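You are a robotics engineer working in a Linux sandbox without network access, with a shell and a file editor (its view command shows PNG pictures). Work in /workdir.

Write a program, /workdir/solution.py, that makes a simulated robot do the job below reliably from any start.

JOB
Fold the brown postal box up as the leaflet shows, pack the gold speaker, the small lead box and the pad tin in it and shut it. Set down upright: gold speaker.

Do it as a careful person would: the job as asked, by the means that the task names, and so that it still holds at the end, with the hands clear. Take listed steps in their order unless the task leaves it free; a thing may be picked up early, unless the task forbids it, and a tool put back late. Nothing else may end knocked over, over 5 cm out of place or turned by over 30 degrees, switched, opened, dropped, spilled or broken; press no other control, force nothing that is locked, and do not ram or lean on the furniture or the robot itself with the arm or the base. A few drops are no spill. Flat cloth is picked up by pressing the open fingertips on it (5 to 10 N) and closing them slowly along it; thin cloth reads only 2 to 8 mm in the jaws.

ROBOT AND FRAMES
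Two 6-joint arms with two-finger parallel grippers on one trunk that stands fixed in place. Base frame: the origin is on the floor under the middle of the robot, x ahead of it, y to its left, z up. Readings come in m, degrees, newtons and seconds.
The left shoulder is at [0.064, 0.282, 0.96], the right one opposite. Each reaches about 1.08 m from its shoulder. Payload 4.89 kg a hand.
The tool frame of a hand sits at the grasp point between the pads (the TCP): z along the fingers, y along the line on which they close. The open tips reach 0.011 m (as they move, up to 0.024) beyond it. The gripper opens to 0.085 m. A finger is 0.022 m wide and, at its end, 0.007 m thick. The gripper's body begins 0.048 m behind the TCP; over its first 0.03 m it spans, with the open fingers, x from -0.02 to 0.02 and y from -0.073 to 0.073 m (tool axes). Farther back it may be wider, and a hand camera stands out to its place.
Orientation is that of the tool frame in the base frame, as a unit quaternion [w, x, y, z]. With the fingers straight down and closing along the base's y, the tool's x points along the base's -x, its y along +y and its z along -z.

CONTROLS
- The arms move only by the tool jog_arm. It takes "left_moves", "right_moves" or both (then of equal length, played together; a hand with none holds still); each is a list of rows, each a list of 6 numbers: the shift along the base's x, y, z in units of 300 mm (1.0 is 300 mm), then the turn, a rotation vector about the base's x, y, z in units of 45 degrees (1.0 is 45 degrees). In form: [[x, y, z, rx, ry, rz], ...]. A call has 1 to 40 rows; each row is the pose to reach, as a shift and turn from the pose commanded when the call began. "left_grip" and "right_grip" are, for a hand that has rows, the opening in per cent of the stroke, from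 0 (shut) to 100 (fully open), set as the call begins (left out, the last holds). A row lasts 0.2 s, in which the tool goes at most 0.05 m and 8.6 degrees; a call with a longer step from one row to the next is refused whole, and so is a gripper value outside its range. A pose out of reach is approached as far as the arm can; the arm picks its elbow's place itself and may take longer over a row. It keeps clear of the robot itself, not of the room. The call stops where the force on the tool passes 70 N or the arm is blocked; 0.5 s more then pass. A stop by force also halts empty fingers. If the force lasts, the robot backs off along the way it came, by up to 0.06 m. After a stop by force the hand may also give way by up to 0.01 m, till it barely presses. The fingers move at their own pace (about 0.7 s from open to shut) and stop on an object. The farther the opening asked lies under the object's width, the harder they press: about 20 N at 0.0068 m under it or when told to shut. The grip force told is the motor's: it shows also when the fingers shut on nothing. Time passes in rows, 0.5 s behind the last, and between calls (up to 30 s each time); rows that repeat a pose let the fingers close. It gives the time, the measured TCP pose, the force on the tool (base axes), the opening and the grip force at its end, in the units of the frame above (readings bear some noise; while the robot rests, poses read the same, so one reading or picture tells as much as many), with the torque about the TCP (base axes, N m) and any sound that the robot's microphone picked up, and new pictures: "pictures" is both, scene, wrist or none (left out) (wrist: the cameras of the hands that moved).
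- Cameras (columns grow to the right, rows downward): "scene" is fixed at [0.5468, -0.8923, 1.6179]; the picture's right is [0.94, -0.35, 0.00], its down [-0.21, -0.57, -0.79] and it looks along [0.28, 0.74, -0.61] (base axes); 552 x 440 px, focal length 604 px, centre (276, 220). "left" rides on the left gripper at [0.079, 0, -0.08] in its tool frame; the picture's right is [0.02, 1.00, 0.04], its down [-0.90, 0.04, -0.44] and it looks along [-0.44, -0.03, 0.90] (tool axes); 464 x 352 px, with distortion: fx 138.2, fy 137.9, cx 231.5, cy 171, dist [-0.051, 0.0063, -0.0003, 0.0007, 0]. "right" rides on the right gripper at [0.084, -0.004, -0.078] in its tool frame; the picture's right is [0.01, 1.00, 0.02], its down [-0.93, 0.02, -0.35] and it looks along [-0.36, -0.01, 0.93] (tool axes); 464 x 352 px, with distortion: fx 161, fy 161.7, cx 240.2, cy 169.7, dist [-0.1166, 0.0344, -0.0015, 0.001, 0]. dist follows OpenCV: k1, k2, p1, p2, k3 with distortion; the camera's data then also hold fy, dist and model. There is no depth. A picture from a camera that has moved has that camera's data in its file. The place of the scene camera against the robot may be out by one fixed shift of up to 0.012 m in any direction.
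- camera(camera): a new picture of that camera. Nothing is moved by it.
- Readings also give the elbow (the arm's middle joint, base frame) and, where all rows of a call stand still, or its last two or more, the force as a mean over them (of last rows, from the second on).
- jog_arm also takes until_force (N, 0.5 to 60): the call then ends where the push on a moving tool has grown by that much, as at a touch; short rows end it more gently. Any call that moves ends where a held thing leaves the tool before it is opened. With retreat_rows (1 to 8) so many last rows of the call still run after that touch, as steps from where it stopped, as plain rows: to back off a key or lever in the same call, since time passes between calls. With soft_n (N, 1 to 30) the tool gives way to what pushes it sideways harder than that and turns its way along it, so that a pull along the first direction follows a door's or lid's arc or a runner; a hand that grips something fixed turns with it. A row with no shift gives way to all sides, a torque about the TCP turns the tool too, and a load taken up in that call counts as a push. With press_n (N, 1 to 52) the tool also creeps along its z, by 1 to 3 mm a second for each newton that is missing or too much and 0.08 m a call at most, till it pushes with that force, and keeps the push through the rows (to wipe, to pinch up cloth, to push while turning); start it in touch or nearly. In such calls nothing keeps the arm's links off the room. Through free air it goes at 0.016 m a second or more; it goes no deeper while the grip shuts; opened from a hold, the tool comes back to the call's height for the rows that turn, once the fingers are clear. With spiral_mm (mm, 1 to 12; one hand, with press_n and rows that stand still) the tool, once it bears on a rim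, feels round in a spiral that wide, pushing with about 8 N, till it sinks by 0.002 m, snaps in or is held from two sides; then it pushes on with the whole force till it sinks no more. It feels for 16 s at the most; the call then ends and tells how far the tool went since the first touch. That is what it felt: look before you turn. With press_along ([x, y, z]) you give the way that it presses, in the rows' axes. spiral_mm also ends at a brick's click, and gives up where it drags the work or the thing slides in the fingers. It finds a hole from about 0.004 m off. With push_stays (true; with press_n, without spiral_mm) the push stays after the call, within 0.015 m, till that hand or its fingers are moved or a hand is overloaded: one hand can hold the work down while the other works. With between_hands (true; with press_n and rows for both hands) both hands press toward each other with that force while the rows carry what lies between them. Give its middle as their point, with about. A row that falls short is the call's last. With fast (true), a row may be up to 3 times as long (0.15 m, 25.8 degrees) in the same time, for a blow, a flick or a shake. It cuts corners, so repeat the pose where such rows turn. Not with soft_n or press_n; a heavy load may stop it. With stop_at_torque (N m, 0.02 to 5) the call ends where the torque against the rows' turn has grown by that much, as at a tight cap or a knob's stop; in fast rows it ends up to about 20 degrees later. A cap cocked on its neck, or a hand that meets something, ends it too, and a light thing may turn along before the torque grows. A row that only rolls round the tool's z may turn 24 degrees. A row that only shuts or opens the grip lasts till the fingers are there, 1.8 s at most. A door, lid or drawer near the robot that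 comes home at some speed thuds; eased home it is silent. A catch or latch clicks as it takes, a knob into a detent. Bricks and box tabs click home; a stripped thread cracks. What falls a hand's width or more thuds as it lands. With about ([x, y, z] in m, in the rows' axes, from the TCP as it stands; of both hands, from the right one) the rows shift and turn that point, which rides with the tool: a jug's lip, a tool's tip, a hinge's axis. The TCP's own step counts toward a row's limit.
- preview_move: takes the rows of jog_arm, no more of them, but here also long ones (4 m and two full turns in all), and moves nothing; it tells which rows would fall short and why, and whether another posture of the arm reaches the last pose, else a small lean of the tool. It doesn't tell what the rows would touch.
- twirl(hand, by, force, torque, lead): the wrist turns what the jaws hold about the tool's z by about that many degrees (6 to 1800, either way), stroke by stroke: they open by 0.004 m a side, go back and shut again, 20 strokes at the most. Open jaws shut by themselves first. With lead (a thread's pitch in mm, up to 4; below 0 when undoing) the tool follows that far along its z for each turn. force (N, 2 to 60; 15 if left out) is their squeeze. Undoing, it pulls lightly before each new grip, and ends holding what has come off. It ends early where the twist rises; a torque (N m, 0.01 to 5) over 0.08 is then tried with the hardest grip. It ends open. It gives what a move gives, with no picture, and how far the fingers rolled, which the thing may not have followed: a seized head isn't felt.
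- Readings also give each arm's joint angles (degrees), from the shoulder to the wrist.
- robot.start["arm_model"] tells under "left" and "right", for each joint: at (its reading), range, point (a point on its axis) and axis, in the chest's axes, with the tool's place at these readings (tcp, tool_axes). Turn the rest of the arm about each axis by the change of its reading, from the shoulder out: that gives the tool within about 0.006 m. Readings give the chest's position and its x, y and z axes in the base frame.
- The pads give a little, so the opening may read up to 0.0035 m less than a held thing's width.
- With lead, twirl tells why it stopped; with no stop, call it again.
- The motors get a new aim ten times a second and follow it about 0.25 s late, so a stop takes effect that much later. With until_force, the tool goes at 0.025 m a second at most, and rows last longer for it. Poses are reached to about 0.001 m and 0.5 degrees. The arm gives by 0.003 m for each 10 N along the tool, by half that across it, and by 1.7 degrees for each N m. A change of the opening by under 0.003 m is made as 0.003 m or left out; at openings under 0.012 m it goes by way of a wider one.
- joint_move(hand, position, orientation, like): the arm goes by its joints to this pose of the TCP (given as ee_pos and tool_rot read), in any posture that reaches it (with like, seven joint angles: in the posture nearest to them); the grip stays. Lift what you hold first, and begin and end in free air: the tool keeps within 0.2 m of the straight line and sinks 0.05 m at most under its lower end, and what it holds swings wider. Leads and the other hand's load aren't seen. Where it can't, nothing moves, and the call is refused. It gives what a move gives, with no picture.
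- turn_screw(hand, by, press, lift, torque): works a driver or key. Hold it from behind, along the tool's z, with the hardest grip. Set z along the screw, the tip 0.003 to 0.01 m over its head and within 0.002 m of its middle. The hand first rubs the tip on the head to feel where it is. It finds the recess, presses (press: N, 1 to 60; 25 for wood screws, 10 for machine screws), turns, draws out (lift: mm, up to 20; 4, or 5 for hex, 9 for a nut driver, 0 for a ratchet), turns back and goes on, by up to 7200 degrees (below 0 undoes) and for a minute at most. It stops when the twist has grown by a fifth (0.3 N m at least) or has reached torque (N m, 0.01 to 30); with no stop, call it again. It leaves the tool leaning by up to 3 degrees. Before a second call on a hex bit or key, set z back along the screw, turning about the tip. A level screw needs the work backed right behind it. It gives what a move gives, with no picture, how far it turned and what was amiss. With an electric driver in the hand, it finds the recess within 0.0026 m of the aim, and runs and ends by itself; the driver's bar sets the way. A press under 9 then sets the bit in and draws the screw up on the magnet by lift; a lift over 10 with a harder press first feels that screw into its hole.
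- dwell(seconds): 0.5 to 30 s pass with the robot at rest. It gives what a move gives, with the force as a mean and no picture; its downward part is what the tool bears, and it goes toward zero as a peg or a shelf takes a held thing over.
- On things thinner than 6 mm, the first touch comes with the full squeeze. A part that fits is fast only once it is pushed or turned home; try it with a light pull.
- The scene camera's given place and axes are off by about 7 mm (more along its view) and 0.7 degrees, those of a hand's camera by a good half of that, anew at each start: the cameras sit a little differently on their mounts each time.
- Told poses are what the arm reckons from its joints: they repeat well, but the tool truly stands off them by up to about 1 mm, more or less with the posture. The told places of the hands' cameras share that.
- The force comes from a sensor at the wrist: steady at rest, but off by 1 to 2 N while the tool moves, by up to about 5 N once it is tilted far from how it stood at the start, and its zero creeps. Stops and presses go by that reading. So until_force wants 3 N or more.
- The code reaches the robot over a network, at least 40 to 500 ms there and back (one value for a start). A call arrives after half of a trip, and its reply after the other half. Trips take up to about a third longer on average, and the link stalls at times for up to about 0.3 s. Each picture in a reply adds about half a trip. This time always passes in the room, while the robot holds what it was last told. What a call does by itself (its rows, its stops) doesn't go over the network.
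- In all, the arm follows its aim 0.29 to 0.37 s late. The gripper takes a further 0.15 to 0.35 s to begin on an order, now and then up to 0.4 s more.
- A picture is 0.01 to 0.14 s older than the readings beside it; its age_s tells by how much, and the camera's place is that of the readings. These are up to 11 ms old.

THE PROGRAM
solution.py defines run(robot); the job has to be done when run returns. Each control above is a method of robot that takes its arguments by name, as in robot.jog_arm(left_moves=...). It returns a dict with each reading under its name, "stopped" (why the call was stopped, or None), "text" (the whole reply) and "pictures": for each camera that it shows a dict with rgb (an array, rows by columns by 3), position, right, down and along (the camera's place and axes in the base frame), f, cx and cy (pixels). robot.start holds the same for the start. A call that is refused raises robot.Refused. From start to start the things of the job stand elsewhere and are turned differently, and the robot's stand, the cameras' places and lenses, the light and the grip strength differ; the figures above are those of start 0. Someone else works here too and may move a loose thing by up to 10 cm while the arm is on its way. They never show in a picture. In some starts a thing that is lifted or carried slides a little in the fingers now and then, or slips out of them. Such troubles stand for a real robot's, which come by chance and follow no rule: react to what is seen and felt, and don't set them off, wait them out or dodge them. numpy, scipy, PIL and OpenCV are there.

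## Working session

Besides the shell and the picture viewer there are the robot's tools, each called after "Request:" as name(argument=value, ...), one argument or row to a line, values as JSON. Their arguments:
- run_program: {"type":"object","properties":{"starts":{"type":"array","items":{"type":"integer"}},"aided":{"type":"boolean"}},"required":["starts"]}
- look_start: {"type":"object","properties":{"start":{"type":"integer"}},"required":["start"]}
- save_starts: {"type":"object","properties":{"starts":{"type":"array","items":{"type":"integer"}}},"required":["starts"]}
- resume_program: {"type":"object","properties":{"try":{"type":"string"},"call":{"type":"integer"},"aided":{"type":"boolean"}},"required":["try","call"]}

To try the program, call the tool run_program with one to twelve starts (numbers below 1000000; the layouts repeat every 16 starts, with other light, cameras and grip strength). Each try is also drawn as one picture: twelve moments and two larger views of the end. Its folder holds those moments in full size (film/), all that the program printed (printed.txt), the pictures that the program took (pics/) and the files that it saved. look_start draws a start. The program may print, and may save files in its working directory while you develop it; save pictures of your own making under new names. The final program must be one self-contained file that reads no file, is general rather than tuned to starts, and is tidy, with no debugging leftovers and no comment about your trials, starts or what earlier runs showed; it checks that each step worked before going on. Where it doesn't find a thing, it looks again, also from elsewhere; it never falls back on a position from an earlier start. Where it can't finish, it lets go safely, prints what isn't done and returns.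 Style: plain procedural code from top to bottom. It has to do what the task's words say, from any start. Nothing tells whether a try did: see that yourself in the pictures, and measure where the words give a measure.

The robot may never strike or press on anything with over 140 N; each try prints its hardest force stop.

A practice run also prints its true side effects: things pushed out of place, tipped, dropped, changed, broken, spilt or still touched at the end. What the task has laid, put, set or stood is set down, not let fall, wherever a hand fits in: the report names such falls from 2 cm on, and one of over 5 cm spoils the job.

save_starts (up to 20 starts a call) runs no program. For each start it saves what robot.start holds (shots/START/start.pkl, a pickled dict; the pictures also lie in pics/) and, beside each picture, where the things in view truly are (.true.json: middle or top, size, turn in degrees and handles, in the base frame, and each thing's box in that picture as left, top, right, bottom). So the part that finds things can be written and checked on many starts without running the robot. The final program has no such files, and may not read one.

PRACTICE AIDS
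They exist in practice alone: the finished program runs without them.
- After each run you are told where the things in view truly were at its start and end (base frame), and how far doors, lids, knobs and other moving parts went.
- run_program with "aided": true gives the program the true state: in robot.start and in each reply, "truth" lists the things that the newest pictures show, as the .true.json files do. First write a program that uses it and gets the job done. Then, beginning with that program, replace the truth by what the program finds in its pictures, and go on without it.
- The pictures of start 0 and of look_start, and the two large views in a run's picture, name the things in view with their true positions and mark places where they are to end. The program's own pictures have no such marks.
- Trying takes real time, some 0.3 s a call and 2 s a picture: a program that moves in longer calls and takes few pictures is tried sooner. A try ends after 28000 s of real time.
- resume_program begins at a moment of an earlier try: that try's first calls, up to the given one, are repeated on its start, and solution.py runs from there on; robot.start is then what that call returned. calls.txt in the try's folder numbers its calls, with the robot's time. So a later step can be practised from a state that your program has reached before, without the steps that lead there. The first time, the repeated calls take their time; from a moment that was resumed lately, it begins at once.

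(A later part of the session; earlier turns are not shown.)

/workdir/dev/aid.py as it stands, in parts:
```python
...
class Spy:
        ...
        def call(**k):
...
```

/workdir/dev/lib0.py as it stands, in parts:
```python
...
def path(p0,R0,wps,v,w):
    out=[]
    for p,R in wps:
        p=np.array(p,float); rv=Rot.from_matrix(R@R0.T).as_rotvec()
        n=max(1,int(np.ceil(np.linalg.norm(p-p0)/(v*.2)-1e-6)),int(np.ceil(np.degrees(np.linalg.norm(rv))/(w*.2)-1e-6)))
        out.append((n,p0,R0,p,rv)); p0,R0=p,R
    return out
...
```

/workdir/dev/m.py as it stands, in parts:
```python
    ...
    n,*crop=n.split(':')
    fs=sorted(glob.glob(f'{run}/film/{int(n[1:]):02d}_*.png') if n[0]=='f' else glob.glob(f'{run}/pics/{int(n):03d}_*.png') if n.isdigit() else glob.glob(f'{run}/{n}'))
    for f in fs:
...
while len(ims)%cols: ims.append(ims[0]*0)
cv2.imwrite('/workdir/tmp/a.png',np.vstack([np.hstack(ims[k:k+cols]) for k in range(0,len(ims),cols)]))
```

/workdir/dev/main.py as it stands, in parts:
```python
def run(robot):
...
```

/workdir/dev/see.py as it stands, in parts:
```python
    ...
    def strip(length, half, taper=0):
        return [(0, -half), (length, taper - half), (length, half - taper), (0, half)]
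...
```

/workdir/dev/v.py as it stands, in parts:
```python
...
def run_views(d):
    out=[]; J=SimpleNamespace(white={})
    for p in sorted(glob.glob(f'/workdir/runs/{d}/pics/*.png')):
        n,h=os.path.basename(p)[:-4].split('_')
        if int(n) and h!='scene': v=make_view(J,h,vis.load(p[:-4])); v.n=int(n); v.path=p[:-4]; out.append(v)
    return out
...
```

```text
start 28: the program ran to its end; ended at 655 s after 314 calls; force stops 1, the hardest at 78 N; side effects: none; picture: runs/040_start28/film.png
truly, at the start (base frame, m): brown postal box middle [0.417, 0.247, 0.732], turned -96.0 degrees; gold speaker middle [0.583, -0.041, 0.76], turned -23.0 degrees; brown postal box inside top [0.419, 0.247, 0.733], turned -96.0 degrees; small lead box middle [0.484, -0.028, 0.75], turned -69.0 degrees; pad tin middle [0.433, -0.064, 0.747], turned -59.0 degrees; brown postal box left lid wing middle [0.61, 0.337, 0.732], turned to 0.0 degrees (shut 90.0, open 0.0); postal box leaflet middle [0.898, 0.344, 0.863], turned -101.0 degrees; brown postal box left back ear middle [0.518, 0.359, 0.732], turned to 0.0 degrees (shut 90.0, open 0.0); brown postal box lid flap middle [0.677, 0.219, 0.732], turned to -0.0 degrees (shut 90.0, open 0.0); brown postal box lid middle [0.595, 0.228, 0.732], turned to -0.0 degrees (shut 90.0, open 0.0); brown postal box left side middle [0.43, 0.369, 0.732], turned to -0.0 degrees (shut 90.0, open 0.0); brown postal box back wall middle [0.509, 0.237, 0.732], turned to -0.0 degrees (shut 90.0, open 0.0); order tray middle [0.499, -0.04, 0.737], turned -71.0 degrees; brown postal box right lid wing middle [0.586, 0.118, 0.732], turned to 0.0 degrees (shut 90.0, open 0.0); brown postal box left front ear middle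 [0.343, 0.378, 0.732], turned to -0.0 degrees (shut 90.0, open 0.0); brown postal box right back ear middle [0.492, 0.116, 0.732], turned to 0.0 degrees (shut 90.0, open 0.0)
truly, at the end (base frame, m): brown postal box inside top [0.557, 0.289, 0.733], turned -2.0 degrees; brown postal box wall top middle [0.555, 0.228, 0.791], turned to 83.7 degrees (shut 90.0, open 0.0); brown postal box front wall middle [0.554, 0.225, 0.762], turned to 89.6 degrees (shut 90.0, open 0.0); brown postal box inner wall middle [0.555, 0.232, 0.763], turned to 95.6 degrees (shut 90.0, open 0.0); brown postal box lid flap middle [0.555, 0.236, 0.761], turned to 85.2 degrees (shut 90.0, open 0.0); brown postal box lid middle [0.557, 0.294, 0.788], turned to 94.6 degrees (shut 90.0, open 0.0); brown postal box right side middle [0.65, 0.284, 0.762], turned to 89.8 degrees (shut 90.0, open 0.0); brown postal box back wall middle [0.559, 0.351, 0.762], turned to 88.0 degrees (shut 90.0, open 0.0); brown postal box left lid wing middle [0.47, 0.296, 0.767], turned to 95.3 degrees (shut 90.0, open 0.0); brown postal box left side middle [0.464, 0.291, 0.762], turned to 89.8 degrees (shut 90.0, open 0.0); order tray middle [0.499, -0.032, 0.737], turned -70.0 degrees; postal box leaflet middle [0.898, 0.344, 0.863], turned -101.0 degrees
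truly, parts that move: brown postal box left lid wing turns from 90 (shut) to 0 (open) degrees: 0 at the start, 0 to 172 on the way, 95.3 at the end; brown postal box left back ear turns from 90 (shut) to 0 (open) degrees: 0 at the start, -70.2 to 153.1 on the way, 89.5 at the end; brown postal box lid flap turns from 90 (shut) to 0 (open) degrees: -0 at the start, -24.3 to 106.6 on the way, 85.2 at the end; brown postal box lid turns from 90 (shut) to 0 (open) degrees: -0 at the start, -0.1 to 94.6 on the way, 94.6 at the end; brown postal box left side turns from 90 (shut) to 0 (open) degrees: -0 at the start, -0 to 158.7 on the way, 89.8 at the end; brown postal box back wall turns from 90 (shut) to 0 (open) degrees: -0 at the start, -1 to 90.5 on the way, 88 at the end; brown postal box right lid wing turns from 90 (shut) to 0 (open) degrees: 0 at the start, 0 to 172 on the way, 95.2 at the end; brown postal box left front ear turns from 90 (shut) to 0 (open) degrees: -0 at the start, -70.5 to 153 on the way, 89.6 at the end

start 31: the program ran to its end; ended at 734 s after 346 calls; force stops 0; side effects: none; picture: runs/040_start31/film.png
truly, at the start (base frame, m): brown postal box middle [0.505, 0.265, 0.734], turned -64.0 degrees; gold speaker middle [0.596, -0.143, 0.76], turned -105.0 degrees; brown postal box inside top [0.507, 0.266, 0.735], turned -64.0 degrees; small lead box middle [0.566, -0.072, 0.751], turned 71.0 degrees; pad tin middle [0.562, 0.006, 0.749], turned -163.0 degrees; brown postal box back wall middle [0.595, 0.309, 0.734], turned to -0.0 degrees (shut 90.0, open 0.0); brown postal box lid middle [0.68, 0.35, 0.734], turned to -0.0 degrees (shut 90.0, open 0.0); brown postal box left back ear middle [0.533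, 0.421, 0.734], turned to 0.0 degrees (shut 90.0, open 0.0); brown postal box left lid wing middle [0.632, 0.455, 0.734], turned to 0.0 degrees (shut 90.0, open 0.0); order tray middle [0.581, -0.087, 0.738], turned -170.0 degrees; brown postal box left side middle [0.449, 0.38, 0.734], turned to -0.0 degrees (shut 90.0, open 0.0); spray bottle middle [0.832, -0.267, 0.867], turned -165.0 degrees; brown postal box right back ear middle [0.646, 0.191, 0.734], turned to 0.0 degrees (shut 90.0, open 0.0); brown postal box right lid wing middle [0.733, 0.249, 0.734], turned to 0.0 degrees (shut 90.0, open 0.0); brown postal box lid flap middle [0.76, 0.39, 0.734], turned to -0.0 degrees (shut 90.0, open 0.0); brown postal box right side middle [0.562, 0.15, 0.734], turned to -0.0 degrees (shut 90.0, open 0.0)
truly, at the end (base frame, m): brown postal box middle [0.559, 0.276, 0.734], turned -2.0 degrees; gold speaker middle [0.612, 0.271, 0.76], turned -77.0 degrees; brown postal box inside top [0.559, 0.278, 0.735], turned -2.0 degrees; small lead box middle [0.507, 0.277, 0.75], turned 89.0 degrees; pad tin middle [0.562, 0.016, 0.757], turned 176.0 degrees; brown postal box wall top middle [0.558, 0.211, 0.798], turned to 86.3 degrees (shut 90.0, open 0.0); brown postal box front wall middle [0.557, 0.208, 0.766], turned to 89.6 degrees (shut 90.0, open 0.0); brown postal box inner wall middle [0.558, 0.215, 0.766], turned to 93.0 degrees (shut 90.0, open 0.0); brown postal box lid flap middle [0.566, 0.518, 0.845], turned to 51.3 degrees (shut 90.0, open 0.0); brown postal box left front ear middle [0.49, 0.213, 0.766], turned to 89.6 degrees (shut 90.0, open 0.0); order tray middle [0.579, -0.084, 0.738], turned -170.0 degrees; brown postal box right side middle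 [0.656, 0.273, 0.766], turned to 89.1 degrees (shut 90.0, open 0.0); brown postal box left side middle [0.463, 0.278, 0.766], turned to 89.1 degrees (shut 90.0, open 0.0); brown postal box left lid wing middle [0.475, 0.451, 0.812], turned to 96.6 degrees (shut 90.0, open 0.0); brown postal box lid middle [0.564, 0.457, 0.79], turned to 0.3 degrees (shut 90.0, open 0.0); brown postal box right lid wing middle [0.653, 0.447, 0.812], turned to 96.6 degrees (shut 90.0, open 0.0)
truly, parts that move: brown postal box back wall turns from 90 (shut) to 0 (open) degrees: -0 at the start, -0.9 to 90.1 on the way, 26.3 at the end; brown postal box lid turns from 90 (shut) to 0 (open) degrees: -0 at the start, -0.3 to 7.4 on the way, 0.3 at the end; brown postal box left back ear turns from 90 (shut) to 0 (open) degrees: 0 at the start, -72.1 to 155.2 on the way, 82.8 at the end; brown postal box left lid wing turns from 90 (shut) to 0 (open) degrees: 0 at the start, 0 to 172 on the way, 96.6 at the end; brown postal box left side turns from 90 (shut) to 0 (open) degrees: -0 at the start, -0 to 159.5 on the way, 89.1 at the end; brown postal box right back ear turns from 90 (shut) to 0 (open) degrees: 0 at the start, -70.7 to 155 on the way, 82.8 at the end; brown postal box right lid wing turns from 90 (shut) to 0 (open) degrees: 0 at the start, 0 to 172 on the way, 96.6 at the end; brown postal box lid flap turns from 90 (shut) to 0 (open) degrees: -0 at the start, -19.2 to 100.7 on the way, 51.3 at the end
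Not done: pack the items, shut the lid, end

start 29: the program ran to its end; ended at 638 s after 306 calls; force stops 1, the hardest at 70 N; side effects: post box is still touched; picture: runs/040_start29/film.png
truly, at the start (base frame, m): brown postal box middle [0.471, 0.124, 0.735], turned 1.0 degrees; gold speaker middle [0.519, -0.324, 0.762], turned 175.0 degrees; brown postal box inside top [0.471, 0.126, 0.737], turned 1.0 degrees; small lead box middle [0.567, -0.264, 0.752], turned 167.0 degrees; pad tin middle [0.578, -0.16, 0.749], turned 141.0 degrees; spray bottle middle [0.705, -0.524, 0.869], turned -171.0 degrees; order tray middle [0.559, -0.258, 0.739], turned 168.0 degrees; brown postal box right back ear middle [0.605, 0.222, 0.735], turned to 0.0 degrees (shut 90.0, open 0.0); brown postal box right side middle [0.607, 0.126, 0.735], turned to -0.0 degrees (shut 90.0, open 0.0); brown postal box back wall middle [0.47, 0.225, 0.735], turned to -0.0 degrees (shut 90.0, open 0.0); brown postal box right lid wing middle [0.591, 0.325, 0.735], turned to 0.0 degrees (shut 90.0, open 0.0); brown postal box lid middle [0.468, 0.32, 0.735], turned to -0.0 degrees (shut 90.0, open 0.0); brown postal box right front ear middle [0.608, 0.028, 0.735], turned to -0.0 degrees (shut 90.0, open 0.0); brown postal box front wall middle [0.473, 0.024, 0.735], turned to -0.0 degrees (shut 90.0, open 0.0); brown postal box wall top middle [0.473, -0.01, 0.735], turned to 0.0 degrees (shut 90.0, open 0.0); brown postal box lid flap middle [0.467, 0.41, 0.735], turned to -0.0 degrees (shut 90.0, open 0.0)
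truly, at the end (base frame, m): brown postal box middle [0.55, 0.137, 0.735], turned 1.0 degrees; gold speaker middle [0.52, -0.309, 0.762], turned 176.0 degrees; brown postal box inside top [0.55, 0.139, 0.737], turned 1.0 degrees; small lead box middle [0.568, -0.249, 0.752], turned 167.0 degrees; pad tin middle [0.583, -0.164, 0.749], turned 143.0 degrees; brown postal box back wall middle [0.548, 0.237, 0.735], turned to 0.0 degrees (shut 90.0, open 0.0); brown postal box right back ear middle [0.629, 0.209, 0.77], turned to 82.4 degrees (shut 90.0, open 0.0); brown postal box left back ear middle [0.469, 0.206, 0.769], turned to 81.8 degrees (shut 90.0, open 0.0); brown postal box inner wall middle [0.552, 0.021, 0.782], turned to 26.2 degrees (shut 90.0, open 0.0); brown postal box right side middle [0.659, 0.139, 0.766], turned to 81.4 degrees (shut 90.0, open 0.0); brown postal box left side middle [0.441, 0.135, 0.766], turned to 82.2 degrees (shut 90.0, open 0.0); brown postal box lid middle [0.547, 0.332, 0.735], turned to -0.0 degrees (shut 90.0, open 0.0); brown postal box wall top middle [0.552, 0.008, 0.752], turned to 77.3 degrees (shut 90.0, open 0.0); brown postal box left front ear middle [0.473, 0.066, 0.77], turned to 83.9 degrees (shut 90.0, open 0.0); brown postal box front wall middle [0.551, 0.037, 0.742], turned to 12.7 degrees (shut 90.0, open 0.0); brown postal box right front ear middle [0.629, 0.068, 0.77], turned to 82.6 degrees (shut 90.0, open 0.0)
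truly, parts that move: brown postal box right back ear turns from 90 (shut) to 0 (open) degrees: 0 at the start, -69.1 to 154.9 on the way, 82.4 at the end; brown postal box right side turns from 90 (shut) to 0 (open) degrees: -0 at the start, -0 to 158.5 on the way, 81.4 at the end; brown postal box back wall turns from 90 (shut) to 0 (open) degrees: -0 at the start, -0.4 to 2.5 on the way, 0 at the end; brown postal box right lid wing turns from 90 (shut) to 0 (open) degrees: 0 at the start, 0 to 0 on the way, 0 at the end; brown postal box lid turns from 90 (shut) to 0 (open) degrees: -0 at the start, -0.1 to 0.2 on the way, -0 at the end; brown postal box right front ear turns from 90 (shut) to 0 (open) degrees: -0 at the start, -69.4 to 153.5 on the way, 82.6 at the end; brown postal box front wall turns from 90 (shut) to 0 (open) degrees: -0 at the start, -0.5 to 91.2 on the way, 12.7 at the end; brown postal box wall top turns from 90 (shut) to 0 (open) degrees: 0 at the start, -0.1 to 130.1 on the way, 77.3 at the end
Not done: roll and lock the front wall, raise the back wall, fold the lid's wings and flap, pack the items, shut the lid, end

start 26: the program ran to its end; ended at 680 s after 315 calls; force stops 0; side effects: none; picture: runs/040_start26/film.png
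truly, at the start (base frame, m): brown postal box middle [0.64, 0.178, 0.743], turned -110.0 degrees; gold speaker middle [0.588, -0.179, 0.77], turned 41.0 degrees; brown postal box inside top [0.642, 0.177, 0.745], turned -110.0 degrees; small lead box middle [0.59, -0.11, 0.761], turned 18.0 degrees; pad tin middle [0.623, -0.049, 0.757], turned -42.0 degrees; brown postal box left front ear middle [0.594, 0.33, 0.743], turned to -0.0 degrees (shut 90.0, open 0.0); brown postal box front wall middle [0.547, 0.212, 0.743], turned to -0.0 degrees (shut 90.0, open 0.0); brown postal box left side middle [0.684, 0.297, 0.743], turned to -0.0 degrees (shut 90.0, open 0.0); brown postal box wall top middle [0.516, 0.223, 0.743], turned to -0.0 degrees (shut 90.0, open 0.0); brown postal box inner wall middle [0.486, 0.234, 0.743], turned to 0.0 degrees (shut 90.0, open 0.0); brown postal box left back ear middle [0.774, 0.264, 0.743], turned to 0.0 degrees (shut 90.0, open 0.0); brown postal box back wall middle [0.733, 0.143, 0.743], turned to -0.0 degrees (shut 90.0, open 0.0); brown postal box right front ear middle [0.506, 0.091, 0.743], turned to -0.0 degrees (shut 90.0, open 0.0); brown postal box right side middle [0.596, 0.058, 0.743], turned to -0.0 degrees (shut 90.0, open 0.0); order tray middle [0.608, -0.12, 0.748], turned 152.0 degrees; brown postal box right back ear middle [0.686, 0.025, 0.743], turned to 0.0 degrees (shut 90.0, open 0.0)
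truly, at the end (base frame, m): brown postal box wall top middle [0.568, 0.191, 0.802], turned to 89.9 degrees (shut 90.0, open 0.0); brown postal box front wall middle [0.568, 0.188, 0.773], turned to 89.5 degrees (shut 90.0, open 0.0); brown postal box inner wall middle [0.568, 0.195, 0.773], turned to 89.4 degrees (shut 90.0, open 0.0); brown postal box lid flap middle [0.569, 0.199, 0.773], turned to 85.8 degrees (shut 90.0, open 0.0); brown postal box back wall middle [0.574, 0.327, 0.773], turned to 88.0 degrees (shut 90.0, open 0.0); brown postal box lid middle [0.571, 0.264, 0.8], turned to 94.1 degrees (shut 90.0, open 0.0); brown postal box right side middle [0.669, 0.253, 0.773], turned to 89.6 degrees (shut 90.0, open 0.0); brown postal box left lid wing middle [0.48, 0.266, 0.779], turned to 95.9 degrees (shut 90.0, open 0.0); brown postal box left side middle [0.473, 0.261, 0.773], turned to 89.6 degrees (shut 90.0, open 0.0); order tray middle [0.607, -0.12, 0.748], turned 152.0 degrees; spray bottle middle [0.992, 0.574, 0.877], turned 24.0 degrees
truly, parts that move: brown postal box left front ear turns from 90 (shut) to 0 (open) degrees: -0 at the start, -69.7 to 154 on the way, 89.6 at the end; brown postal box front wall turns from 90 (shut) to 0 (open) degrees: -0 at the start, -1.6 to 90.4 on the way, 89.5 at the end; brown postal box left side turns from 90 (shut) to 0 (open) degrees: -0 at the start, -0 to 158.4 on the way, 89.6 at the end; brown postal box wall top turns from 90 (shut) to 0 (open) degrees: -0 at the start, -0.2 to 97.1 on the way, 89.9 at the end; brown postal box inner wall turns from 90 (shut) to 0 (open) degrees: 0 at the start, 0 to 109.6 on the way, 89.4 at the end; brown postal box left back ear turns from 90 (shut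) to 0 (open) degrees: 0 at the start, -69.4 to 153 on the way, 89.5 at the end; brown postal box back wall turns from 90 (shut) to 0 (open) degrees: -0 at the start, -1.1 to 90.4 on the way, 88 at the end; brown postal box right front ear turns from 90 (shut) to 0 (open) degrees: -0 at the start, -68.5 to 153.7 on the way, 89.6 at the end

start 20: the program ran to its end; ended at 710 s after 299 calls; force stops 0; side effects: none; picture: runs/040_start20/film.png
truly, at the start (base frame, m): brown postal box middle [0.503, 0.137, 0.748], turned -81.0 degrees; gold speaker middle [0.526, -0.134, 0.777], turned -94.0 degrees; brown postal box inside top [0.505, 0.137, 0.75], turned -81.0 degrees; small lead box middle [0.477, -0.213, 0.766], turned -127.0 degrees; pad tin middle [0.455, -0.267, 0.762], turned -150.0 degrees; brown postal box left lid wing middle [0.681, 0.284, 0.748], turned to 0.0 degrees (shut 90.0, open 0.0); brown postal box left back ear middle [0.576, 0.28, 0.748], turned to 0.0 degrees (shut 90.0, open 0.0); spray bottle middle [0.687, -0.329, 0.881], turned -142.0 degrees; brown postal box lid middle [0.697, 0.168, 0.748], turned to -0.0 degrees (shut 90.0, open 0.0); brown postal box back wall middle [0.603, 0.153, 0.748], turned to -0.0 degrees (shut 90.0, open 0.0); brown postal box left side middle [0.483, 0.265, 0.748], turned to -0.0 degrees (shut 90.0, open 0.0); brown postal box lid flap middle [0.786, 0.182, 0.748], turned to -0.0 degrees (shut 90.0, open 0.0); order tray middle [0.492, -0.196, 0.753], turned -20.0 degrees; brown postal box right lid wing middle [0.719, 0.053, 0.748], turned to 0.0 degrees (shut 90.0, open 0.0); brown postal box right back ear middle [0.618, 0.024, 0.748], turned to 0.0 degrees (shut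 90.0, open 0.0); brown postal box left front ear middle [0.389, 0.25, 0.748], turned to -0.0 degrees (shut 90.0, open 0.0)
truly, at the end (base frame, m): brown postal box middle [0.546, 0.194, 0.748], turned -2.0 degrees; brown postal box wall top middle [0.544, 0.129, 0.812], turned to 89.9 degrees (shut 90.0, open 0.0); brown postal box front wall middle [0.544, 0.125, 0.78], turned to 89.6 degrees (shut 90.0, open 0.0); brown postal box inner wall middle [0.544, 0.132, 0.78], turned to 89.5 degrees (shut 90.0, open 0.0); brown postal box lid flap middle [0.544, 0.137, 0.779], turned to 85.7 degrees (shut 90.0, open 0.0); brown postal box lid middle [0.547, 0.201, 0.809], turned to 94.2 degrees (shut 90.0, open 0.0); brown postal box back wall middle [0.549, 0.264, 0.78], turned to 88.2 degrees (shut 90.0, open 0.0); brown postal box right side middle [0.645, 0.19, 0.78], turned to 89.7 degrees (shut 90.0, open 0.0); brown postal box left lid wing middle [0.456, 0.202, 0.786], turned to 96.1 degrees (shut 90.0, open 0.0); brown postal box left side middle [0.448, 0.198, 0.78], turned to 89.7 degrees (shut 90.0, open 0.0); order tray middle [0.494, -0.188, 0.753], turned -19.0 degrees; postal box leaflet middle [0.936, 0.12, 0.879], turned -82.0 degrees; spray bottle middle [0.687, -0.329, 0.881], turned -142.0 degrees
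truly, parts that move: brown postal box left lid wing turns from 90 (shut) to 0 (open) degrees: 0 at the start, 0 to 172 on the way, 96.1 at the end; brown postal box left back ear turns from 90 (shut) to 0 (open) degrees: 0 at the start, -70.9 to 154.7 on the way, 89.5 at the end; brown postal box lid turns from 90 (shut) to 0 (open) degrees: -0 at the start, -0.6 to 94.2 on the way, 94.2 at the end; brown postal box back wall turns from 90 (shut) to 0 (open) degrees: -0 at the start, -0.8 to 90.4 on the way, 88.2 at the end; brown postal box left side turns from 90 (shut) to 0 (open) degrees: -0 at the start, -0 to 159.1 on the way, 89.7 at the end; brown postal box lid flap turns from 90 (shut) to 0 (open) degrees: -0 at the start, -18 to 109.5 on the way, 85.7 at the end; brown postal box right lid wing turns from 90 (shut) to 0 (open) degrees: 0 at the start, 0 to 172 on the way, 96.1 at the end; brown postal box right back ear turns from 90 (shut) to 0 (open) degrees: 0 at the start, -70.6 to 154.7 on the way, 89.5 at the end

start 27: the program ran to its end; ended at 624 s after 297 calls; force stops 0; side effects: none; picture: runs/040_start27/film.png
truly, at the start (base frame, m): brown postal box middle [0.488, 0.158, 0.738], turned -129.0 degrees; gold speaker middle [0.538, -0.166, 0.764], turned -14.0 degrees; brown postal box inside top [0.489, 0.157, 0.739], turned -129.0 degrees; small lead box middle [0.479, -0.152, 0.755], turned 77.0 degrees; pad tin middle [0.415, -0.103, 0.752], turned 130.0 degrees; brown postal box left side middle [0.571, 0.262, 0.738], turned to 0.0 degrees (shut 90.0, open 0.0); brown postal box left back ear middle [0.644, 0.204, 0.738], turned to 0.0 degrees (shut 90.0, open 0.0); spray bottle middle [0.61, -0.425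, 0.871], turned -81.0 degrees; brown postal box left front ear middle [0.496, 0.322, 0.738], turned to -0.0 degrees (shut 90.0, open 0.0); brown postal box left lid wing middle [0.712, 0.134, 0.738], turned to 0.0 degrees (shut 90.0, open 0.0); brown postal box back wall middle [0.563, 0.098, 0.738], turned to -0.0 degrees (shut 90.0, open 0.0); brown postal box front wall middle [0.412, 0.218, 0.738], turned to -0.0 degrees (shut 90.0, open 0.0); order tray middle [0.476, -0.136, 0.742], turned -123.0 degrees; brown postal box lid middle [0.635, 0.041, 0.738], turned to -0.0 degrees (shut 90.0, open 0.0); brown postal box wall top middle [0.387, 0.239, 0.738], turned to 0.0 degrees (shut 90.0, open 0.0); brown postal box right lid wing middle [0.562, -0.055, 0.738], turned to 0.0 degrees (shut 90.0, open 0.0)
truly, at the end (base frame, m): brown postal box wall top middle [0.56, 0.113, 0.797], turned to 77.2 degrees (shut 90.0, open 0.0); brown postal box front wall middle [0.56, 0.11, 0.767], turned to 89.7 degrees (shut 90.0, open 0.0); brown postal box inner wall middle [0.56, 0.117, 0.769], turned to 101.9 degrees (shut 90.0, open 0.0); brown postal box lid flap middle [0.56, 0.121, 0.768], turned to 86.5 degrees (shut 90.0, open 0.0); brown postal box lid middle [0.563, 0.184, 0.795], turned to 93.4 degrees (shut 90.0, open 0.0); brown postal box right side middle [0.667, 0.173, 0.767], turned to 89.6 degrees (shut 90.0, open 0.0); brown postal box back wall middle [0.565, 0.245, 0.767], turned to 87.9 degrees (shut 90.0, open 0.0); brown postal box left lid wing middle [0.465, 0.185, 0.773], turned to 95.6 degrees (shut 90.0, open 0.0); brown postal box left side middle [0.458, 0.181, 0.767], turned to 89.6 degrees (shut 90.0, open 0.0); order tray middle [0.476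, -0.136, 0.742], turned -123.0 degrees; postal box leaflet middle [0.917, 0.176, 0.869], turned -93.0 degrees
truly, parts that move: brown postal box left side turns from 90 (shut) to 0 (open) degrees: 0 at the start, 0 to 159 on the way, 89.6 at the end; brown postal box left back ear turns from 90 (shut) to 0 (open) degrees: 0 at the start, -71 to 152.9 on the way, 89.5 at the end; brown postal box left front ear turns from 90 (shut) to 0 (open) degrees: -0 at the start, -71.1 to 152.8 on the way, 89.6 at the end; brown postal box left lid wing turns from 90 (shut) to 0 (open) degrees: 0 at the start, 0 to 172 on the way, 95.6 at the end; brown postal box back wall turns from 90 (shut) to 0 (open) degrees: -0 at the start, -1 to 90.5 on the way, 87.9 at the end; brown postal box front wall turns from 90 (shut) to 0 (open) degrees: -0 at the start, -1 to 90.5 on the way, 89.7 at the end; brown postal box lid turns from 90 (shut) to 0 (open) degrees: -0 at the start, -0.1 to 93.4 on the way, 93.4 at the end; brown postal box wall top turns from 90 (shut) to 0 (open) degrees: 0 at the start, -0.2 to 94.2 on the way, 77.2 at the end

start 9: the program ran to its end; ended at 647 s after 299 calls; force stops 0; side effects: none; picture: runs/040_start9/film.png
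truly, at the start (base frame, m): brown postal box middle [0.786, 0.165, 0.739], turned -10.0 degrees; gold speaker middle [0.879, -0.179, 0.767], turned -98.0 degrees; brown postal box inside top [0.786, 0.166, 0.741], turned -10.0 degrees; small lead box middle [0.933, -0.116, 0.757], turned -118.0 degrees; pad tin middle [0.983, -0.053, 0.753], turned 111.0 degrees; spray bottle middle [0.828, -0.432, 0.873], turned -143.0 degrees; brown postal box left side middle [0.66, 0.186, 0.739], turned to -0.0 degrees (shut 90.0, open 0.0); brown postal box left back ear middle [0.676, 0.276, 0.739], turned to 0.0 degrees (shut 90.0, open 0.0); brown postal box left front ear middle [0.645, 0.095, 0.739], turned to -0.0 degrees (shut 90.0, open 0.0); brown postal box left lid wing middle [0.704, 0.369, 0.739], turned to 0.0 degrees (shut 90.0, open 0.0); brown postal box back wall middle [0.802, 0.258, 0.739], turned to -0.0 degrees (shut 90.0, open 0.0); brown postal box inner wall middle [0.759, 0.007, 0.739], turned to 0.0 degrees (shut 90.0, open 0.0); order tray middle [0.939, -0.14, 0.744], turned 142.0 degrees; brown postal box front wall middle [0.77, 0.071, 0.739], turned to -0.0 degrees (shut 90.0, open 0.0); brown postal box wall top middle [0.765, 0.039, 0.739], turned to 0.0 degrees (shut 90.0, open 0.0); brown postal box lid middle [0.817, 0.347, 0.739], turned to -0.0 degrees (shut 90.0, open 0.0)
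truly, at the end (base frame, m): brown postal box wall top middle [0.728, 0.069, 0.798], turned to 89.0 degrees (shut 90.0, open 0.0); brown postal box front wall middle [0.728, 0.066, 0.769], turned to 89.5 degrees (shut 90.0, open 0.0); brown postal box inner wall middle [0.728, 0.073, 0.769], turned to 90.3 degrees (shut 90.0, open 0.0); brown postal box lid flap middle [0.728, 0.077, 0.769], turned to 86.0 degrees (shut 90.0, open 0.0); brown postal box lid middle [0.73, 0.138, 0.796], turned to 93.9 degrees (shut 90.0, open 0.0); brown postal box right side middle [0.828, 0.129, 0.769], turned to 89.6 degrees (shut 90.0, open 0.0); brown postal box back wall middle [0.731, 0.198, 0.769], turned to 88.0 degrees (shut 90.0, open 0.0); brown postal box left lid wing middle [0.639, 0.138, 0.775], turned to 95.9 degrees (shut 90.0, open 0.0); brown postal box left side middle [0.632, 0.134, 0.769], turned to 89.6 degrees (shut 90.0, open 0.0); order tray middle [0.939, -0.141, 0.744], turned 142.0 degrees; spray bottle middle [0.828, -0.432, 0.873], turned -143.0 degrees
truly, parts that move: brown postal box left side turns from 90 (shut) to 0 (open) degrees: -0 at the start, -0 to 158.3 on the way, 89.6 at the end; brown postal box left back ear turns from 90 (shut) to 0 (open) degrees: 0 at the start, -69 to 152.5 on the way, 89.5 at the end; brown postal box left front ear turns from 90 (shut) to 0 (open) degrees: -0 at the start, -69.4 to 154.8 on the way, 89.6 at the end; brown postal box left lid wing turns from 90 (shut) to 0 (open) degrees: 0 at the start, 0 to 172 on the way, 95.9 at the end; brown postal box back wall turns from 90 (shut) to 0 (open) degrees: -0 at the start, -1.2 to 90.4 on the way, 88 at the end; brown postal box inner wall turns from 90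 (shut) to 0 (open) degrees: 0 at the start, 0 to 120.5 on the way, 90.3 at the end; brown postal box front wall turns from 90 (shut) to 0 (open) degrees: -0 at the start, -1.6 to 90.4 on the way, 89.5 at the end; brown postal box wall top turns from 90 (shut) to 0 (open) degrees: 0 at the start, -0.2 to 94.8 on the way, 89 at the end

start 16: the program ran to its end; ended at 670 s after 321 calls; force stops 0; side effects: none; picture: runs/040_start16/film.png
truly, at the start (base frame, m): brown postal box middle [0.802, 0.245, 0.74], turned -25.0 degrees; gold speaker middle [0.851, -0.245, 0.768], turned 43.0 degrees; brown postal box inside top [0.803, 0.247, 0.741], turned -25.0 degrees; small lead box middle [0.845, -0.144, 0.758], turned -14.0 degrees; pad tin middle [0.846, -0.035, 0.755], turned 138.0 degrees; brown postal box left side middle [0.689, 0.298, 0.74], turned to -0.0 degrees (shut 90.0, open 0.0); brown postal box left front ear middle [0.651, 0.217, 0.74], turned to -0.0 degrees (shut 90.0, open 0.0); brown postal box left back ear middle [0.727, 0.38, 0.74], turned to 0.0 degrees (shut 90.0, open 0.0); brown postal box left lid wing middle [0.779, 0.462, 0.74], turned to 0.0 degrees (shut 90.0, open 0.0); brown postal box front wall middle [0.762, 0.16, 0.74], turned to -0.0 degrees (shut 90.0, open 0.0); brown postal box wall top middle [0.748, 0.129, 0.74], turned to 0.0 degrees (shut 90.0, open 0.0); brown postal box back wall middle [0.842, 0.331, 0.74], turned to -0.0 degrees (shut 90.0, open 0.0); brown postal box inner wall middle [0.734, 0.099, 0.74], turned to 0.0 degrees (shut 90.0, open 0.0); order tray middle [0.852, -0.139, 0.745], turned 177.0 degrees; brown postal box lid middle [0.88, 0.412, 0.74], turned to -0.0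 degrees (shut 90.0, open 0.0); brown postal box right side middle [0.916, 0.192, 0.74], turned to -0.0 degrees (shut 90.0, open 0.0)
truly, at the end (base frame, m): brown postal box wall top middle [0.741, 0.053, 0.801], turned to 88.9 degrees (shut 90.0, open 0.0); brown postal box front wall middle [0.741, 0.05, 0.77], turned to 89.5 degrees (shut 90.0, open 0.0); brown postal box inner wall middle [0.741, 0.057, 0.771], turned to 90.5 degrees (shut 90.0, open 0.0); brown postal box lid flap middle [0.741, 0.061, 0.77], turned to 85.6 degrees (shut 90.0, open 0.0); brown postal box lid middle [0.742, 0.121, 0.798], turned to 94.2 degrees (shut 90.0, open 0.0); brown postal box right side middle [0.837, 0.112, 0.77], turned to 89.7 degrees (shut 90.0, open 0.0); brown postal box back wall middle [0.743, 0.179, 0.77], turned to 88.1 degrees (shut 90.0, open 0.0); order tray middle [0.852, -0.138, 0.745], turned 177.0 degrees; brown postal box left lid wing middle [0.654, 0.121, 0.776], turned to 95.6 degrees (shut 90.0, open 0.0); brown postal box left side middle [0.647, 0.116, 0.77], turned to 89.7 degrees (shut 90.0, open 0.0); spray bottle middle [1.097, -0.258, 0.873], turned 35.0 degrees
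truly, parts that move: brown postal box left side turns from 90 (shut) to 0 (open) degrees: -0 at the start, -0.1 to 158.3 on the way, 89.7 at the end; brown postal box left front ear turns from 90 (shut) to 0 (open) degrees: -0 at the start, -68.9 to 154.2 on the way, 89.6 at the end; brown postal box left back ear turns from 90 (shut) to 0 (open) degrees: 0 at the start, -68.6 to 153.2 on the way, 89.5 at the end; brown postal box left lid wing turns from 90 (shut) to 0 (open) degrees: 0 at the start, 0 to 172 on the way, 95.6 at the end; brown postal box front wall turns from 90 (shut) to 0 (open) degrees: -0 at the start, -1 to 90.4 on the way, 89.5 at the end; brown postal box wall top turns from 90 (shut) to 0 (open) degrees: 0 at the start, -0.2 to 93.6 on the way, 88.9 at the end; brown postal box back wall turns from 90 (shut) to 0 (open) degrees: -0 at the start, -0.8 to 90.4 on the way, 88.1 at the end; brown postal box inner wall turns from 90 (shut) to 0 (open) degrees: 0 at the start, 0 to 120.4 on the way, 90.5 at the end

start 23: the program ran to its end; ended at 654 s after 305 calls; force stops 0; side effects: none; picture: runs/040_start23/film.png
truly, at the start (base frame, m): brown postal box middle [0.567, 0.203, 0.734], turned -160.0 degrees; gold speaker middle [0.42, -0.053, 0.762], turned 83.0 degrees; brown postal box inside top [0.568, 0.202, 0.736], turned -160.0 degrees; small lead box middle [0.419, -0.131, 0.752], turned -157.0 degrees; pad tin middle [0.476, -0.195, 0.75], turned -88.0 degrees; brown postal box left front ear middle [0.651, 0.336, 0.734], turned to -0.0 degrees (shut 90.0, open 0.0); brown postal box lid flap middle [0.667, -0.07, 0.734], turned to -0.0 degrees (shut 90.0, open 0.0); brown postal box left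 side middle [0.684, 0.246, 0.734], turned to -0.0 degrees (shut 90.0, open 0.0); brown postal box wall top middle [0.521, 0.332, 0.734], turned to 0.0 degrees (shut 90.0, open 0.0); brown postal box inner wall middle [0.509, 0.364, 0.734], turned to 0.0 degrees (shut 90.0, open 0.0); brown postal box front wall middle [0.532, 0.299, 0.734], turned to -0.0 degrees (shut 90.0, open 0.0); brown postal box lid middle [0.636, 0.017, 0.734], turned to -0.0 degrees (shut 90.0, open 0.0); brown postal box right lid wing middle [0.532, -0.025, 0.734], turned to 0.0 degrees (shut 90.0, open 0.0); spray bottle middle [0.944, -0.308, 0.868], turned 75.0 degrees; brown postal box left lid wing middle [0.741, 0.052, 0.734], turned to 0.0 degrees (shut 90.0, open 0.0); brown postal box left back ear middle [0.717, 0.155, 0.734], turned to 0.0 degrees (shut 90.0, open 0.0)
truly, at the end (base frame, m): brown postal box wall top middle [0.607, 0.114, 0.797], turned to 88.3 degrees (shut 90.0, open 0.0); brown postal box front wall middle [0.607, 0.111, 0.766], turned to 89.6 degrees (shut 90.0, open 0.0); brown postal box lid flap middle [0.607, 0.123, 0.769], turned to 87.4 degrees (shut 90.0, open 0.0); brown postal box inner wall middle [0.607, 0.118, 0.767], turned to 91.0 degrees (shut 90.0, open 0.0); brown postal box lid middle [0.609, 0.189, 0.797], turned to 92.5 degrees (shut 90.0, open 0.0); brown postal box right side middle [0.702, 0.179, 0.766], turned to 89.5 degrees (shut 90.0, open 0.0); brown postal box back wall middle [0.611, 0.253, 0.766], turned to 88.0 degrees (shut 90.0, open 0.0); brown postal box left lid wing middle [0.523, 0.188, 0.774], turned to 96.1 degrees (shut 90.0, open 0.0); brown postal box left side middle [0.516, 0.184, 0.766], turned to 89.5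 degrees (shut 90.0, open 0.0); postal box leaflet middle [0.935, 0.066, 0.866], turned -104.0 degrees; order tray middle [0.442, -0.134, 0.739], turned 24.0 degrees
truly, parts that move: brown postal box left front ear turns from 90 (shut) to 0 (open) degrees: -0 at the start, -69.9 to 154.1 on the way, 89.6 at the end; brown postal box lid flap turns from 90 (shut) to 0 (open) degrees: -0 at the start, -18.4 to 110.5 on the way, 87.4 at the end; brown postal box left side turns from 90 (shut) to 0 (open) degrees: -0 at the start, -0 to 158.6 on the way, 89.5 at the end; brown postal box wall top turns from 90 (shut) to 0 (open) degrees: 0 at the start, -0.2 to 93.3 on the way, 88.3 at the end; brown postal box inner wall turns from 90 (shut) to 0 (open) degrees: 0 at the start, 0 to 120.6 on the way, 91 at the end; brown postal box front wall turns from 90 (shut) to 0 (open) degrees: -0 at the start, -0.6 to 90.9 on the way, 89.6 at the end; brown postal box lid turns from 90 (shut) to 0 (open) degrees: -0 at the start, -1.6 to 92.5 on the way, 92.5 at the end; brown postal box right lid wing turns from 90 (shut) to 0 (open) degrees: 0 at the start, 0 to 172 on the way, 96.1 at the end
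```

```bash
cd /workdir; python3 dev/l.py 040_start21 0 2 h | cut -c1-330 | head -24; grep -h "passed its limit" runs/040_*/log.txt | cut -c1-200;  python3 dev/l.py 040_start31 7 7 | cut -c1-420 | tail -22
```

```text
##### 040_start21
== 0 find the flat box call 0
1 find_blank 3.7 L o85.3 R o85.3 > []; L R #S 0.72 #F 1056 [1,-0,-3,0.1]
6 calibrate 15.3 L o85.3 R o85.3 > [1,-0,-3,0.1]; L R; L; L; L #S 0.95 #F 300 [2,-2,-3,0.2]; L o0.0
19 press 33.6 L [-3,-1,11] e[0,0,3]
20 calibrate 35.8 L #F 2226 [0,-1,-0,-0.1] 200.0 131.3 64.0
== 1 lay it ready call 20
21 drag 40.2 L o0.0 R o0.0 > [0,-1,-0,-0.1] #S 0.54 #F 278 [1,-1,-0,0.3]; L [0,0,2] R; L R; L R
27 lay_ready 52.8 L o85.3 R o85.3 > [6,-3,-0,0.3] #S 0.95 #F 681 [0,-1,-0,-0.3]
31 hold_down 57.4 R [-2,1,2]
32 press 59.1 R [-5,-2,20] e[0,0,9]; R [-7,-4,31] e[0,0,15]
34 hold_down 61.6 R [2,4,29] e[3,2,15] > [-1,-1,-0,-0.3] #S 0.86 #F 341 [0,-1,-0,-0.2]
== 2 raise the sides call 35
37 press 67.9 L [-2,0,8] e[-1,0,2] r [2,4,29]
38 lift_edge 69.0 L [-1,0,3] r [2,4,29]
39 press 70.5 L r [2,4,29]; L [-3,-1,-1] e[-3,0,0] r [0,1,31]; L [-10,0,2] e[-4,0,0] r [2,3,28]
42 lift_edge 76.7 L [-12,2,10] e[-4,0,2] r [3,2,29]; L r [2,2,29]
45 push_over 81.7 L e[-116,1,-3] r [2,2,29] left hand out of reach, approached as far as the arm can: row 3 (row 3: the arm would meet the robot's body; short by 0.009 m and 0.0 degrees); L r [6,-4,29] > [-60,35,-0,19.7] ns22 #R (side, -1) 125
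51 press 91.9 L [2,0,8] e[2,0,4] r [4,-4,30]
52 lift_edge 93.0 L [1,0,3] e[1,0,2] r [4,-4,31]
53 press 94.5 L [1,0,2] e[0,0,2] r [4,-4,31]; L [1,-1,2] e[1,0,2] r [4,-4,31]; L [1,-1,2] e[0,0,2] r [4,-4,31]; L [2,-1,3] e[1,0,2] r [4,-4,31]; L [1,-1,2] e[1,0,2] r [4,-4,30]
58 lift_edge 103.2 L r [3,-4,30]; L r [2,-4,32]
61 push_over 113.6 L r [3,-3,31]; L r [2,-3,31] > [-60,34,-0,19.7] #R (side, 1) 40; L r [3,-3,31]; L r [2,-2,31] > [-59,34,-0,19.7] #R (side, 1) 40; L r [2,-2,31]; L r [2,-1,31] #R (side, 1) 40
159 seat_tabs 347.1 R e[0,0,-3] o14.5 heard: click, click stopped in row 1 (left hand): the force on the tool passed its limit at 78 N (the readings are from after the stop); the commanded pose is now
123 roll_front 280.5 R [-1,-1,4] e[1,-162,-43] stopped in row 9 (right hand): the force on the tool passed its limit at 70 N (the readings are from after the stop); the commanded pose is now the measu

##### 040_start31
== 7 pack the items call 207
211 take_front 510.1 R [-1,-2,10] e[0,0,5]; R [0,0,3] o56.4; R o30.0; R o10.0; R [0,1,2]; R o9.7g23; R o40.5 > [-1,-0,-1,0.2] t86 i93 rbe83 nbe83 b26 #S 0.80 #F 309 [1,-0,-1,0.5] 26,1,49,97,97,90,90 > [1,-0,-1,0.5] #I gold speaker [-1. -2.] 105 #I small lead box [-0.  0.] -2 #I pad tin None #I gold speaker [-1. -1.] 105
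227 pick 541.4 R; R o46.7g28 #S 0.82 #F 270 [1,-0,-1,0.5] 26
233 set_down 555.0 R [0,1,-2]
234 press 556.6 R [0,0,-2]; R; R [-1,-1,4] e[-1,0,2]
237 set_down 561.6 R o55.1; R
239 place 565.1 R o85.3 #I gold speaker [ 0. -2.] 77 #I gold speaker None #I small lead box [1. 1.] -2 #I pad tin None #I small lead box [-0.  0.] -2
246 pick 577.5 R; R o37.3; R [1,2,0] o36.5g4; R o35.9g15 #S 0.80 #F 214 [1,-1,-1,0.5] 25
254 set_down 595.0 R
255 press 596.6 R; R [0,1,2]; R [0,1,4] e[0,0,2]
258 set_down 601.5 R o44.0; R
260 place 605.0 R o85.3 #I small lead box [ 1. -0.] 1 #I gold speaker None #I small lead box None #I pad tin None #I gold speaker None #I small lead box None #I pad tin None #I gold speaker [-11. -24.] 77 #I small lead box None #I pad tin None #I gold speaker [-1. -2.] 77 #I small lead box [ 2. -1.] 1 #I pad tin [ 3. 10.] -176 #I pad tin None #I pad tin None #I pad tin None #I pad tin None #I gold speaker [-1. -4.] 7
```

```bash
cd /workdir && sed -i "s|t=l if 'h' in sys.argv\[2:\] else re.sub(r' \[lr\] \\\\\[\[-0-9,\]\*\\\\\]','',l)|&; t=re.sub(r'stopped in row.*held thing left.*','LEFT',t).replace('the commanded pose is now the measured one','')|" dev/l.py && python3 dev/l.py 040_start29 4 4 | cut -c1-800 | head -24; python3 dev/l.py 040_start28 4 4 | cut -c1-400 | head -8
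```

```text
##### 040_start29
== 4 roll and lock the front wall call 108 > rbe83 #S 0.73 #F 176 [1,0,-0,0.2] 86,86,73,78,81,85
113 press 257.5 R [-2,-4,8] e[0,0,3]
114 lift_edge 258.7 R [0,-1,2]
115 press 260.2 R [0,-2,1]; R [-1,-8,1] e[0,-3,1]
117 lift_edge 265.0 R [1,-10,5] e[0,-3,2]; R; R; R [1,-2,0]; R [0,-1,2]
122 roll_front 278.1 R o58.3
123 roll_front 280.5 R [-1,-1,4] e[1,-162,-43] stopped in row 9 (right hand): the force on the tool passed its limit at 70 N (the readings are from after the stop); ; L [-4,4,30] e[2,2,10]; R [0,-4,7] e[0,-1,2] o51.1; R [1,-4,9] e[0,0,3] o45.2g4; R [0,-2,11] e[0,0,5] o38.3g3; R [-3,-5,19] e[0,0,9] o34.4g8; R [1,-2,5] e[0,-1,11] o44.8; R [-1,-2,19] e[1,1,10] o35.3g11; R [2,2,16] e[1,2,8] o36.0g9; R [0,-1,6] e[1,2,10] o51.7; R [1,-8,13] e[1,-2,5]
134 roll_front 312.8 R [-1,1,7] e[0,4,7] o52.7g2 LEFT; L [-2,1,30] e[3,1,10]
136 roll_front 316.6 R [-2,2,5] e[1,4,8] o43.6g8 LEFT; L [1,2,26] e[3,1,10]
138 roll_front 319.5 R [-1,3,4] e[1,3,8] o43.2g6 LEFT; L [0,2,30] e[3,1,10]; R [-2,7,20] e[1,3,8] o43.2g8; R [-2,-1,6] e[0,4,11] o52.0; R [0,-10,7] e[1,-4,2]
143 roll_front 328.8 R [0,1,6] e[1,3,6] o52.4g2 LEFT; L [-1,1,30] e[3,1,10]; R [-1,7,18] e[1,3,7] o45.2g8; R [-1,0,6] e[1,4,10] o52.4g2; R [0,-11,7] e[1,-4,0]
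148 roll_front 338.6 R [-1,0,6] e[0,4,5] o53.3g2 LEFT; L [-2,1,30] e[3,1,10]
150 roll_front 342.2 R [-1,-1,3] e[1,5,5] o47.2g7 LEFT; L [0,2,30] e[3,2,10]
152 roll_front 345.2 R [1,1,2] e[1,4,6] o46.8g6 LEFT; L [1,2,30] e[3,1,10]
154 roll_front 348.3 R [1,2,2] e[0,3,6] o46.4g5 LEFT; L [0,2,30] e[3,1,10]
156 roll_front 351.2 R [1,2,2] e[0,3,6] o46.4g6 LEFT; L [-3,1,30] e[2,1,10]
158 roll_front 354.2 R [-2,0,3] e[1,3,6] o46.4g5 LEFT; L [1,2,26] e[3,1,10]
160 roll_front 357.1 R [1,1,3] e[0,3,6] o46.4g5 LEFT; L [0,2,29] e[2,1,10]
162 roll_front 360.0 R [2,2,2] e[0,2,6] o46.4g5 LEFT; L [-2,1,30] e[2,1,10]
164 roll_front 363.1 R [-2,-1,5] e[1,2,6] o46.4g4 LEFT; L [0,2,30] e[3,1,10]
166 roll_front 366.2 R [-2,0,3] e[1,2,6] o46.4g5 LEFT; L [1,2,29] e[3,1,10]
168 roll_front 369.2 R [1,0,2] e[1,2,6] o46.4g4 LEFT; L [0,2,30] e[3,1,10]

##### 040_start28
== 4 roll and lock the front wall call 125 > rbe81 #S 0.82 #F 233 [-0,-0,-0,-0.2] 86,86,81,80,81,81
130 press 285.0 R [-1,-2,9] e[1,-1,3]
131 lift_edge 286.1 R [-1,-2,5]
132 press 287.7 R [0,-3,5]; R [0,-8,6] e[1,-3,0]; R [0,-12,4] e[1,-4,0]
135 lift_edge 293.7 R [-1,-14,8] e[2,-4,2]; R; R [0,-2,3]; R e[1,0,-2]; R e[1,1,-2]
140 roll_front 306.6 R e[1,0,-2] o58.5; R [0,2,5] e[1,2,1]; R [0,2,4] o48.5g3; R [0,2,7] e[1,1,3] o41.7g3; R [-1,1,9] e[1,1,4] o33.2g2; R [-1,0,19] e[1,2,9] o28.4g5; R [0,0,2] e[1,2,10] o35.2; R [2,8,14] e[2,4,7] o25.7g18; R [1,6,9] e[1,4,5] o15.1g13; R [-1,2,2] e[1,2,4] o30.4g1; R; R [0,4,0] e[1,1,-3] o9.2g27 > [-0,-1,-0,-0.2] i121 f90 t58 rfe90 nfe90 rs88 ns88
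```

```bash
cd /workdir && cat > dev/p.py <<'E'
"""p.py cols scale run:call[:x0,y0,x1,y1] ... : pictures by camera call number (or fN for film)"""
import sys,cv2,numpy as np,glob,os
cols=int(sys.argv[1]); sc=float(sys.argv[2]); ims=[]; run=None
for a in sys.argv[3:]:
    a=a.split(':')
    if '_' in a[0]: r=a.pop(0).split('_'); run=f'/workdir/runs/{int(r[0]):03d}_start{r[1]}'
    n=a[0]
    if n[0]=='f': f=glob.glob(f'{run}/film/{int(n[1:]):02d}_*.png')[0]; lab=os.path.basename(f)[:-4]
    else:
        cams=[int(l.split()[0]) for l in open(run+'/calls.txt') if l.strip().endswith('camera')]; P=[p for p in sorted(glob.glob(run+'/pics/*.png')) if '/000_' not in p]
        cams=cams[len(cams)-len(P):]; k=min(range(len(cams)),key=lambda k:abs(cams[k]-int(n))); f=P[k]; lab=f'call{cams[k]} '+os.path.basename(f)[:-4]
    im=cv2.imread(f)
    if a[1:]: x0,y0,x1,y1=map(int,a[1].split(',')); im=im[y0:y1,x0:x1]
    im=cv2.resize(im,(int(464*sc),int(352*sc)),interpolation=cv2.INTER_CUBIC if sc*464>im.shape[1] else cv2.INTER_AREA); cv2.putText(im,run[23:]+' '+lab,(3,14),0,.45,(0,0,255)); ims.append(im)
while len(ims)%cols: ims.append(ims[0]*0)
cv2.imwrite('/workdir/tmp/a.png',np.vstack([np.hstack(ims[k:k+cols]) for k in range(0,len(ims),cols)]))
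E
grep -E "^(4[2-9]) " runs/040_start21/log.txt | cut -c1-150; python3 dev/l.py 040_start31 4 5 | cut -c1-300 | head -8; python3 dev/p.py 3 1 40_31:15 110 222 40_29:110 f5 f11
```

```text
42 lift_edge 76.7 L [-12,2,10] e[-4,0,2] r [3,2,29]
43 lift_edge 78.2 L r [2,2,29]
44 travel 80.3 L o0.0 r [3,2,29]
45 push_over 81.7 L e[-116,1,-3] r [2,2,29] left hand out of reach, approached as far as the arm can: row 3 (row 3: the arm would meet the robot's bod
46 push_over 84.0 L r [6,-4,29]
47 travel 85.5 L r [5,-5,31]
48 travel 87.5 L r [4,-4,31]
49 photograph None box [-60,35,-0,19.7] 0 ns22

##### 040_start31
== 4 roll and lock the front wall call 109 > rbe83 #S 0.80 #F 236 [-0,-0,-1,0.2] 87,87,80,79,82,85
114 press 281.2 R [-1,0,6] e[0,0,3]
115 lift_edge 282.5 R
116 press 284.2 R [0,0,2]; R [0,-7,2] e[0,-3,0]
118 lift_edge 289.3 R [0,-8,5] e[0,-3,2]; R; R; R; R
123 roll_front 302.9 R o58.3; R [0,2,5] e[0,1,3]; R [0,0,3] e[0,0,2] o47.5g2; R [0,4,5] e[0,1,3] o42.1g7; R [-2,2,10] e[0,1,5] o34.8g8
```

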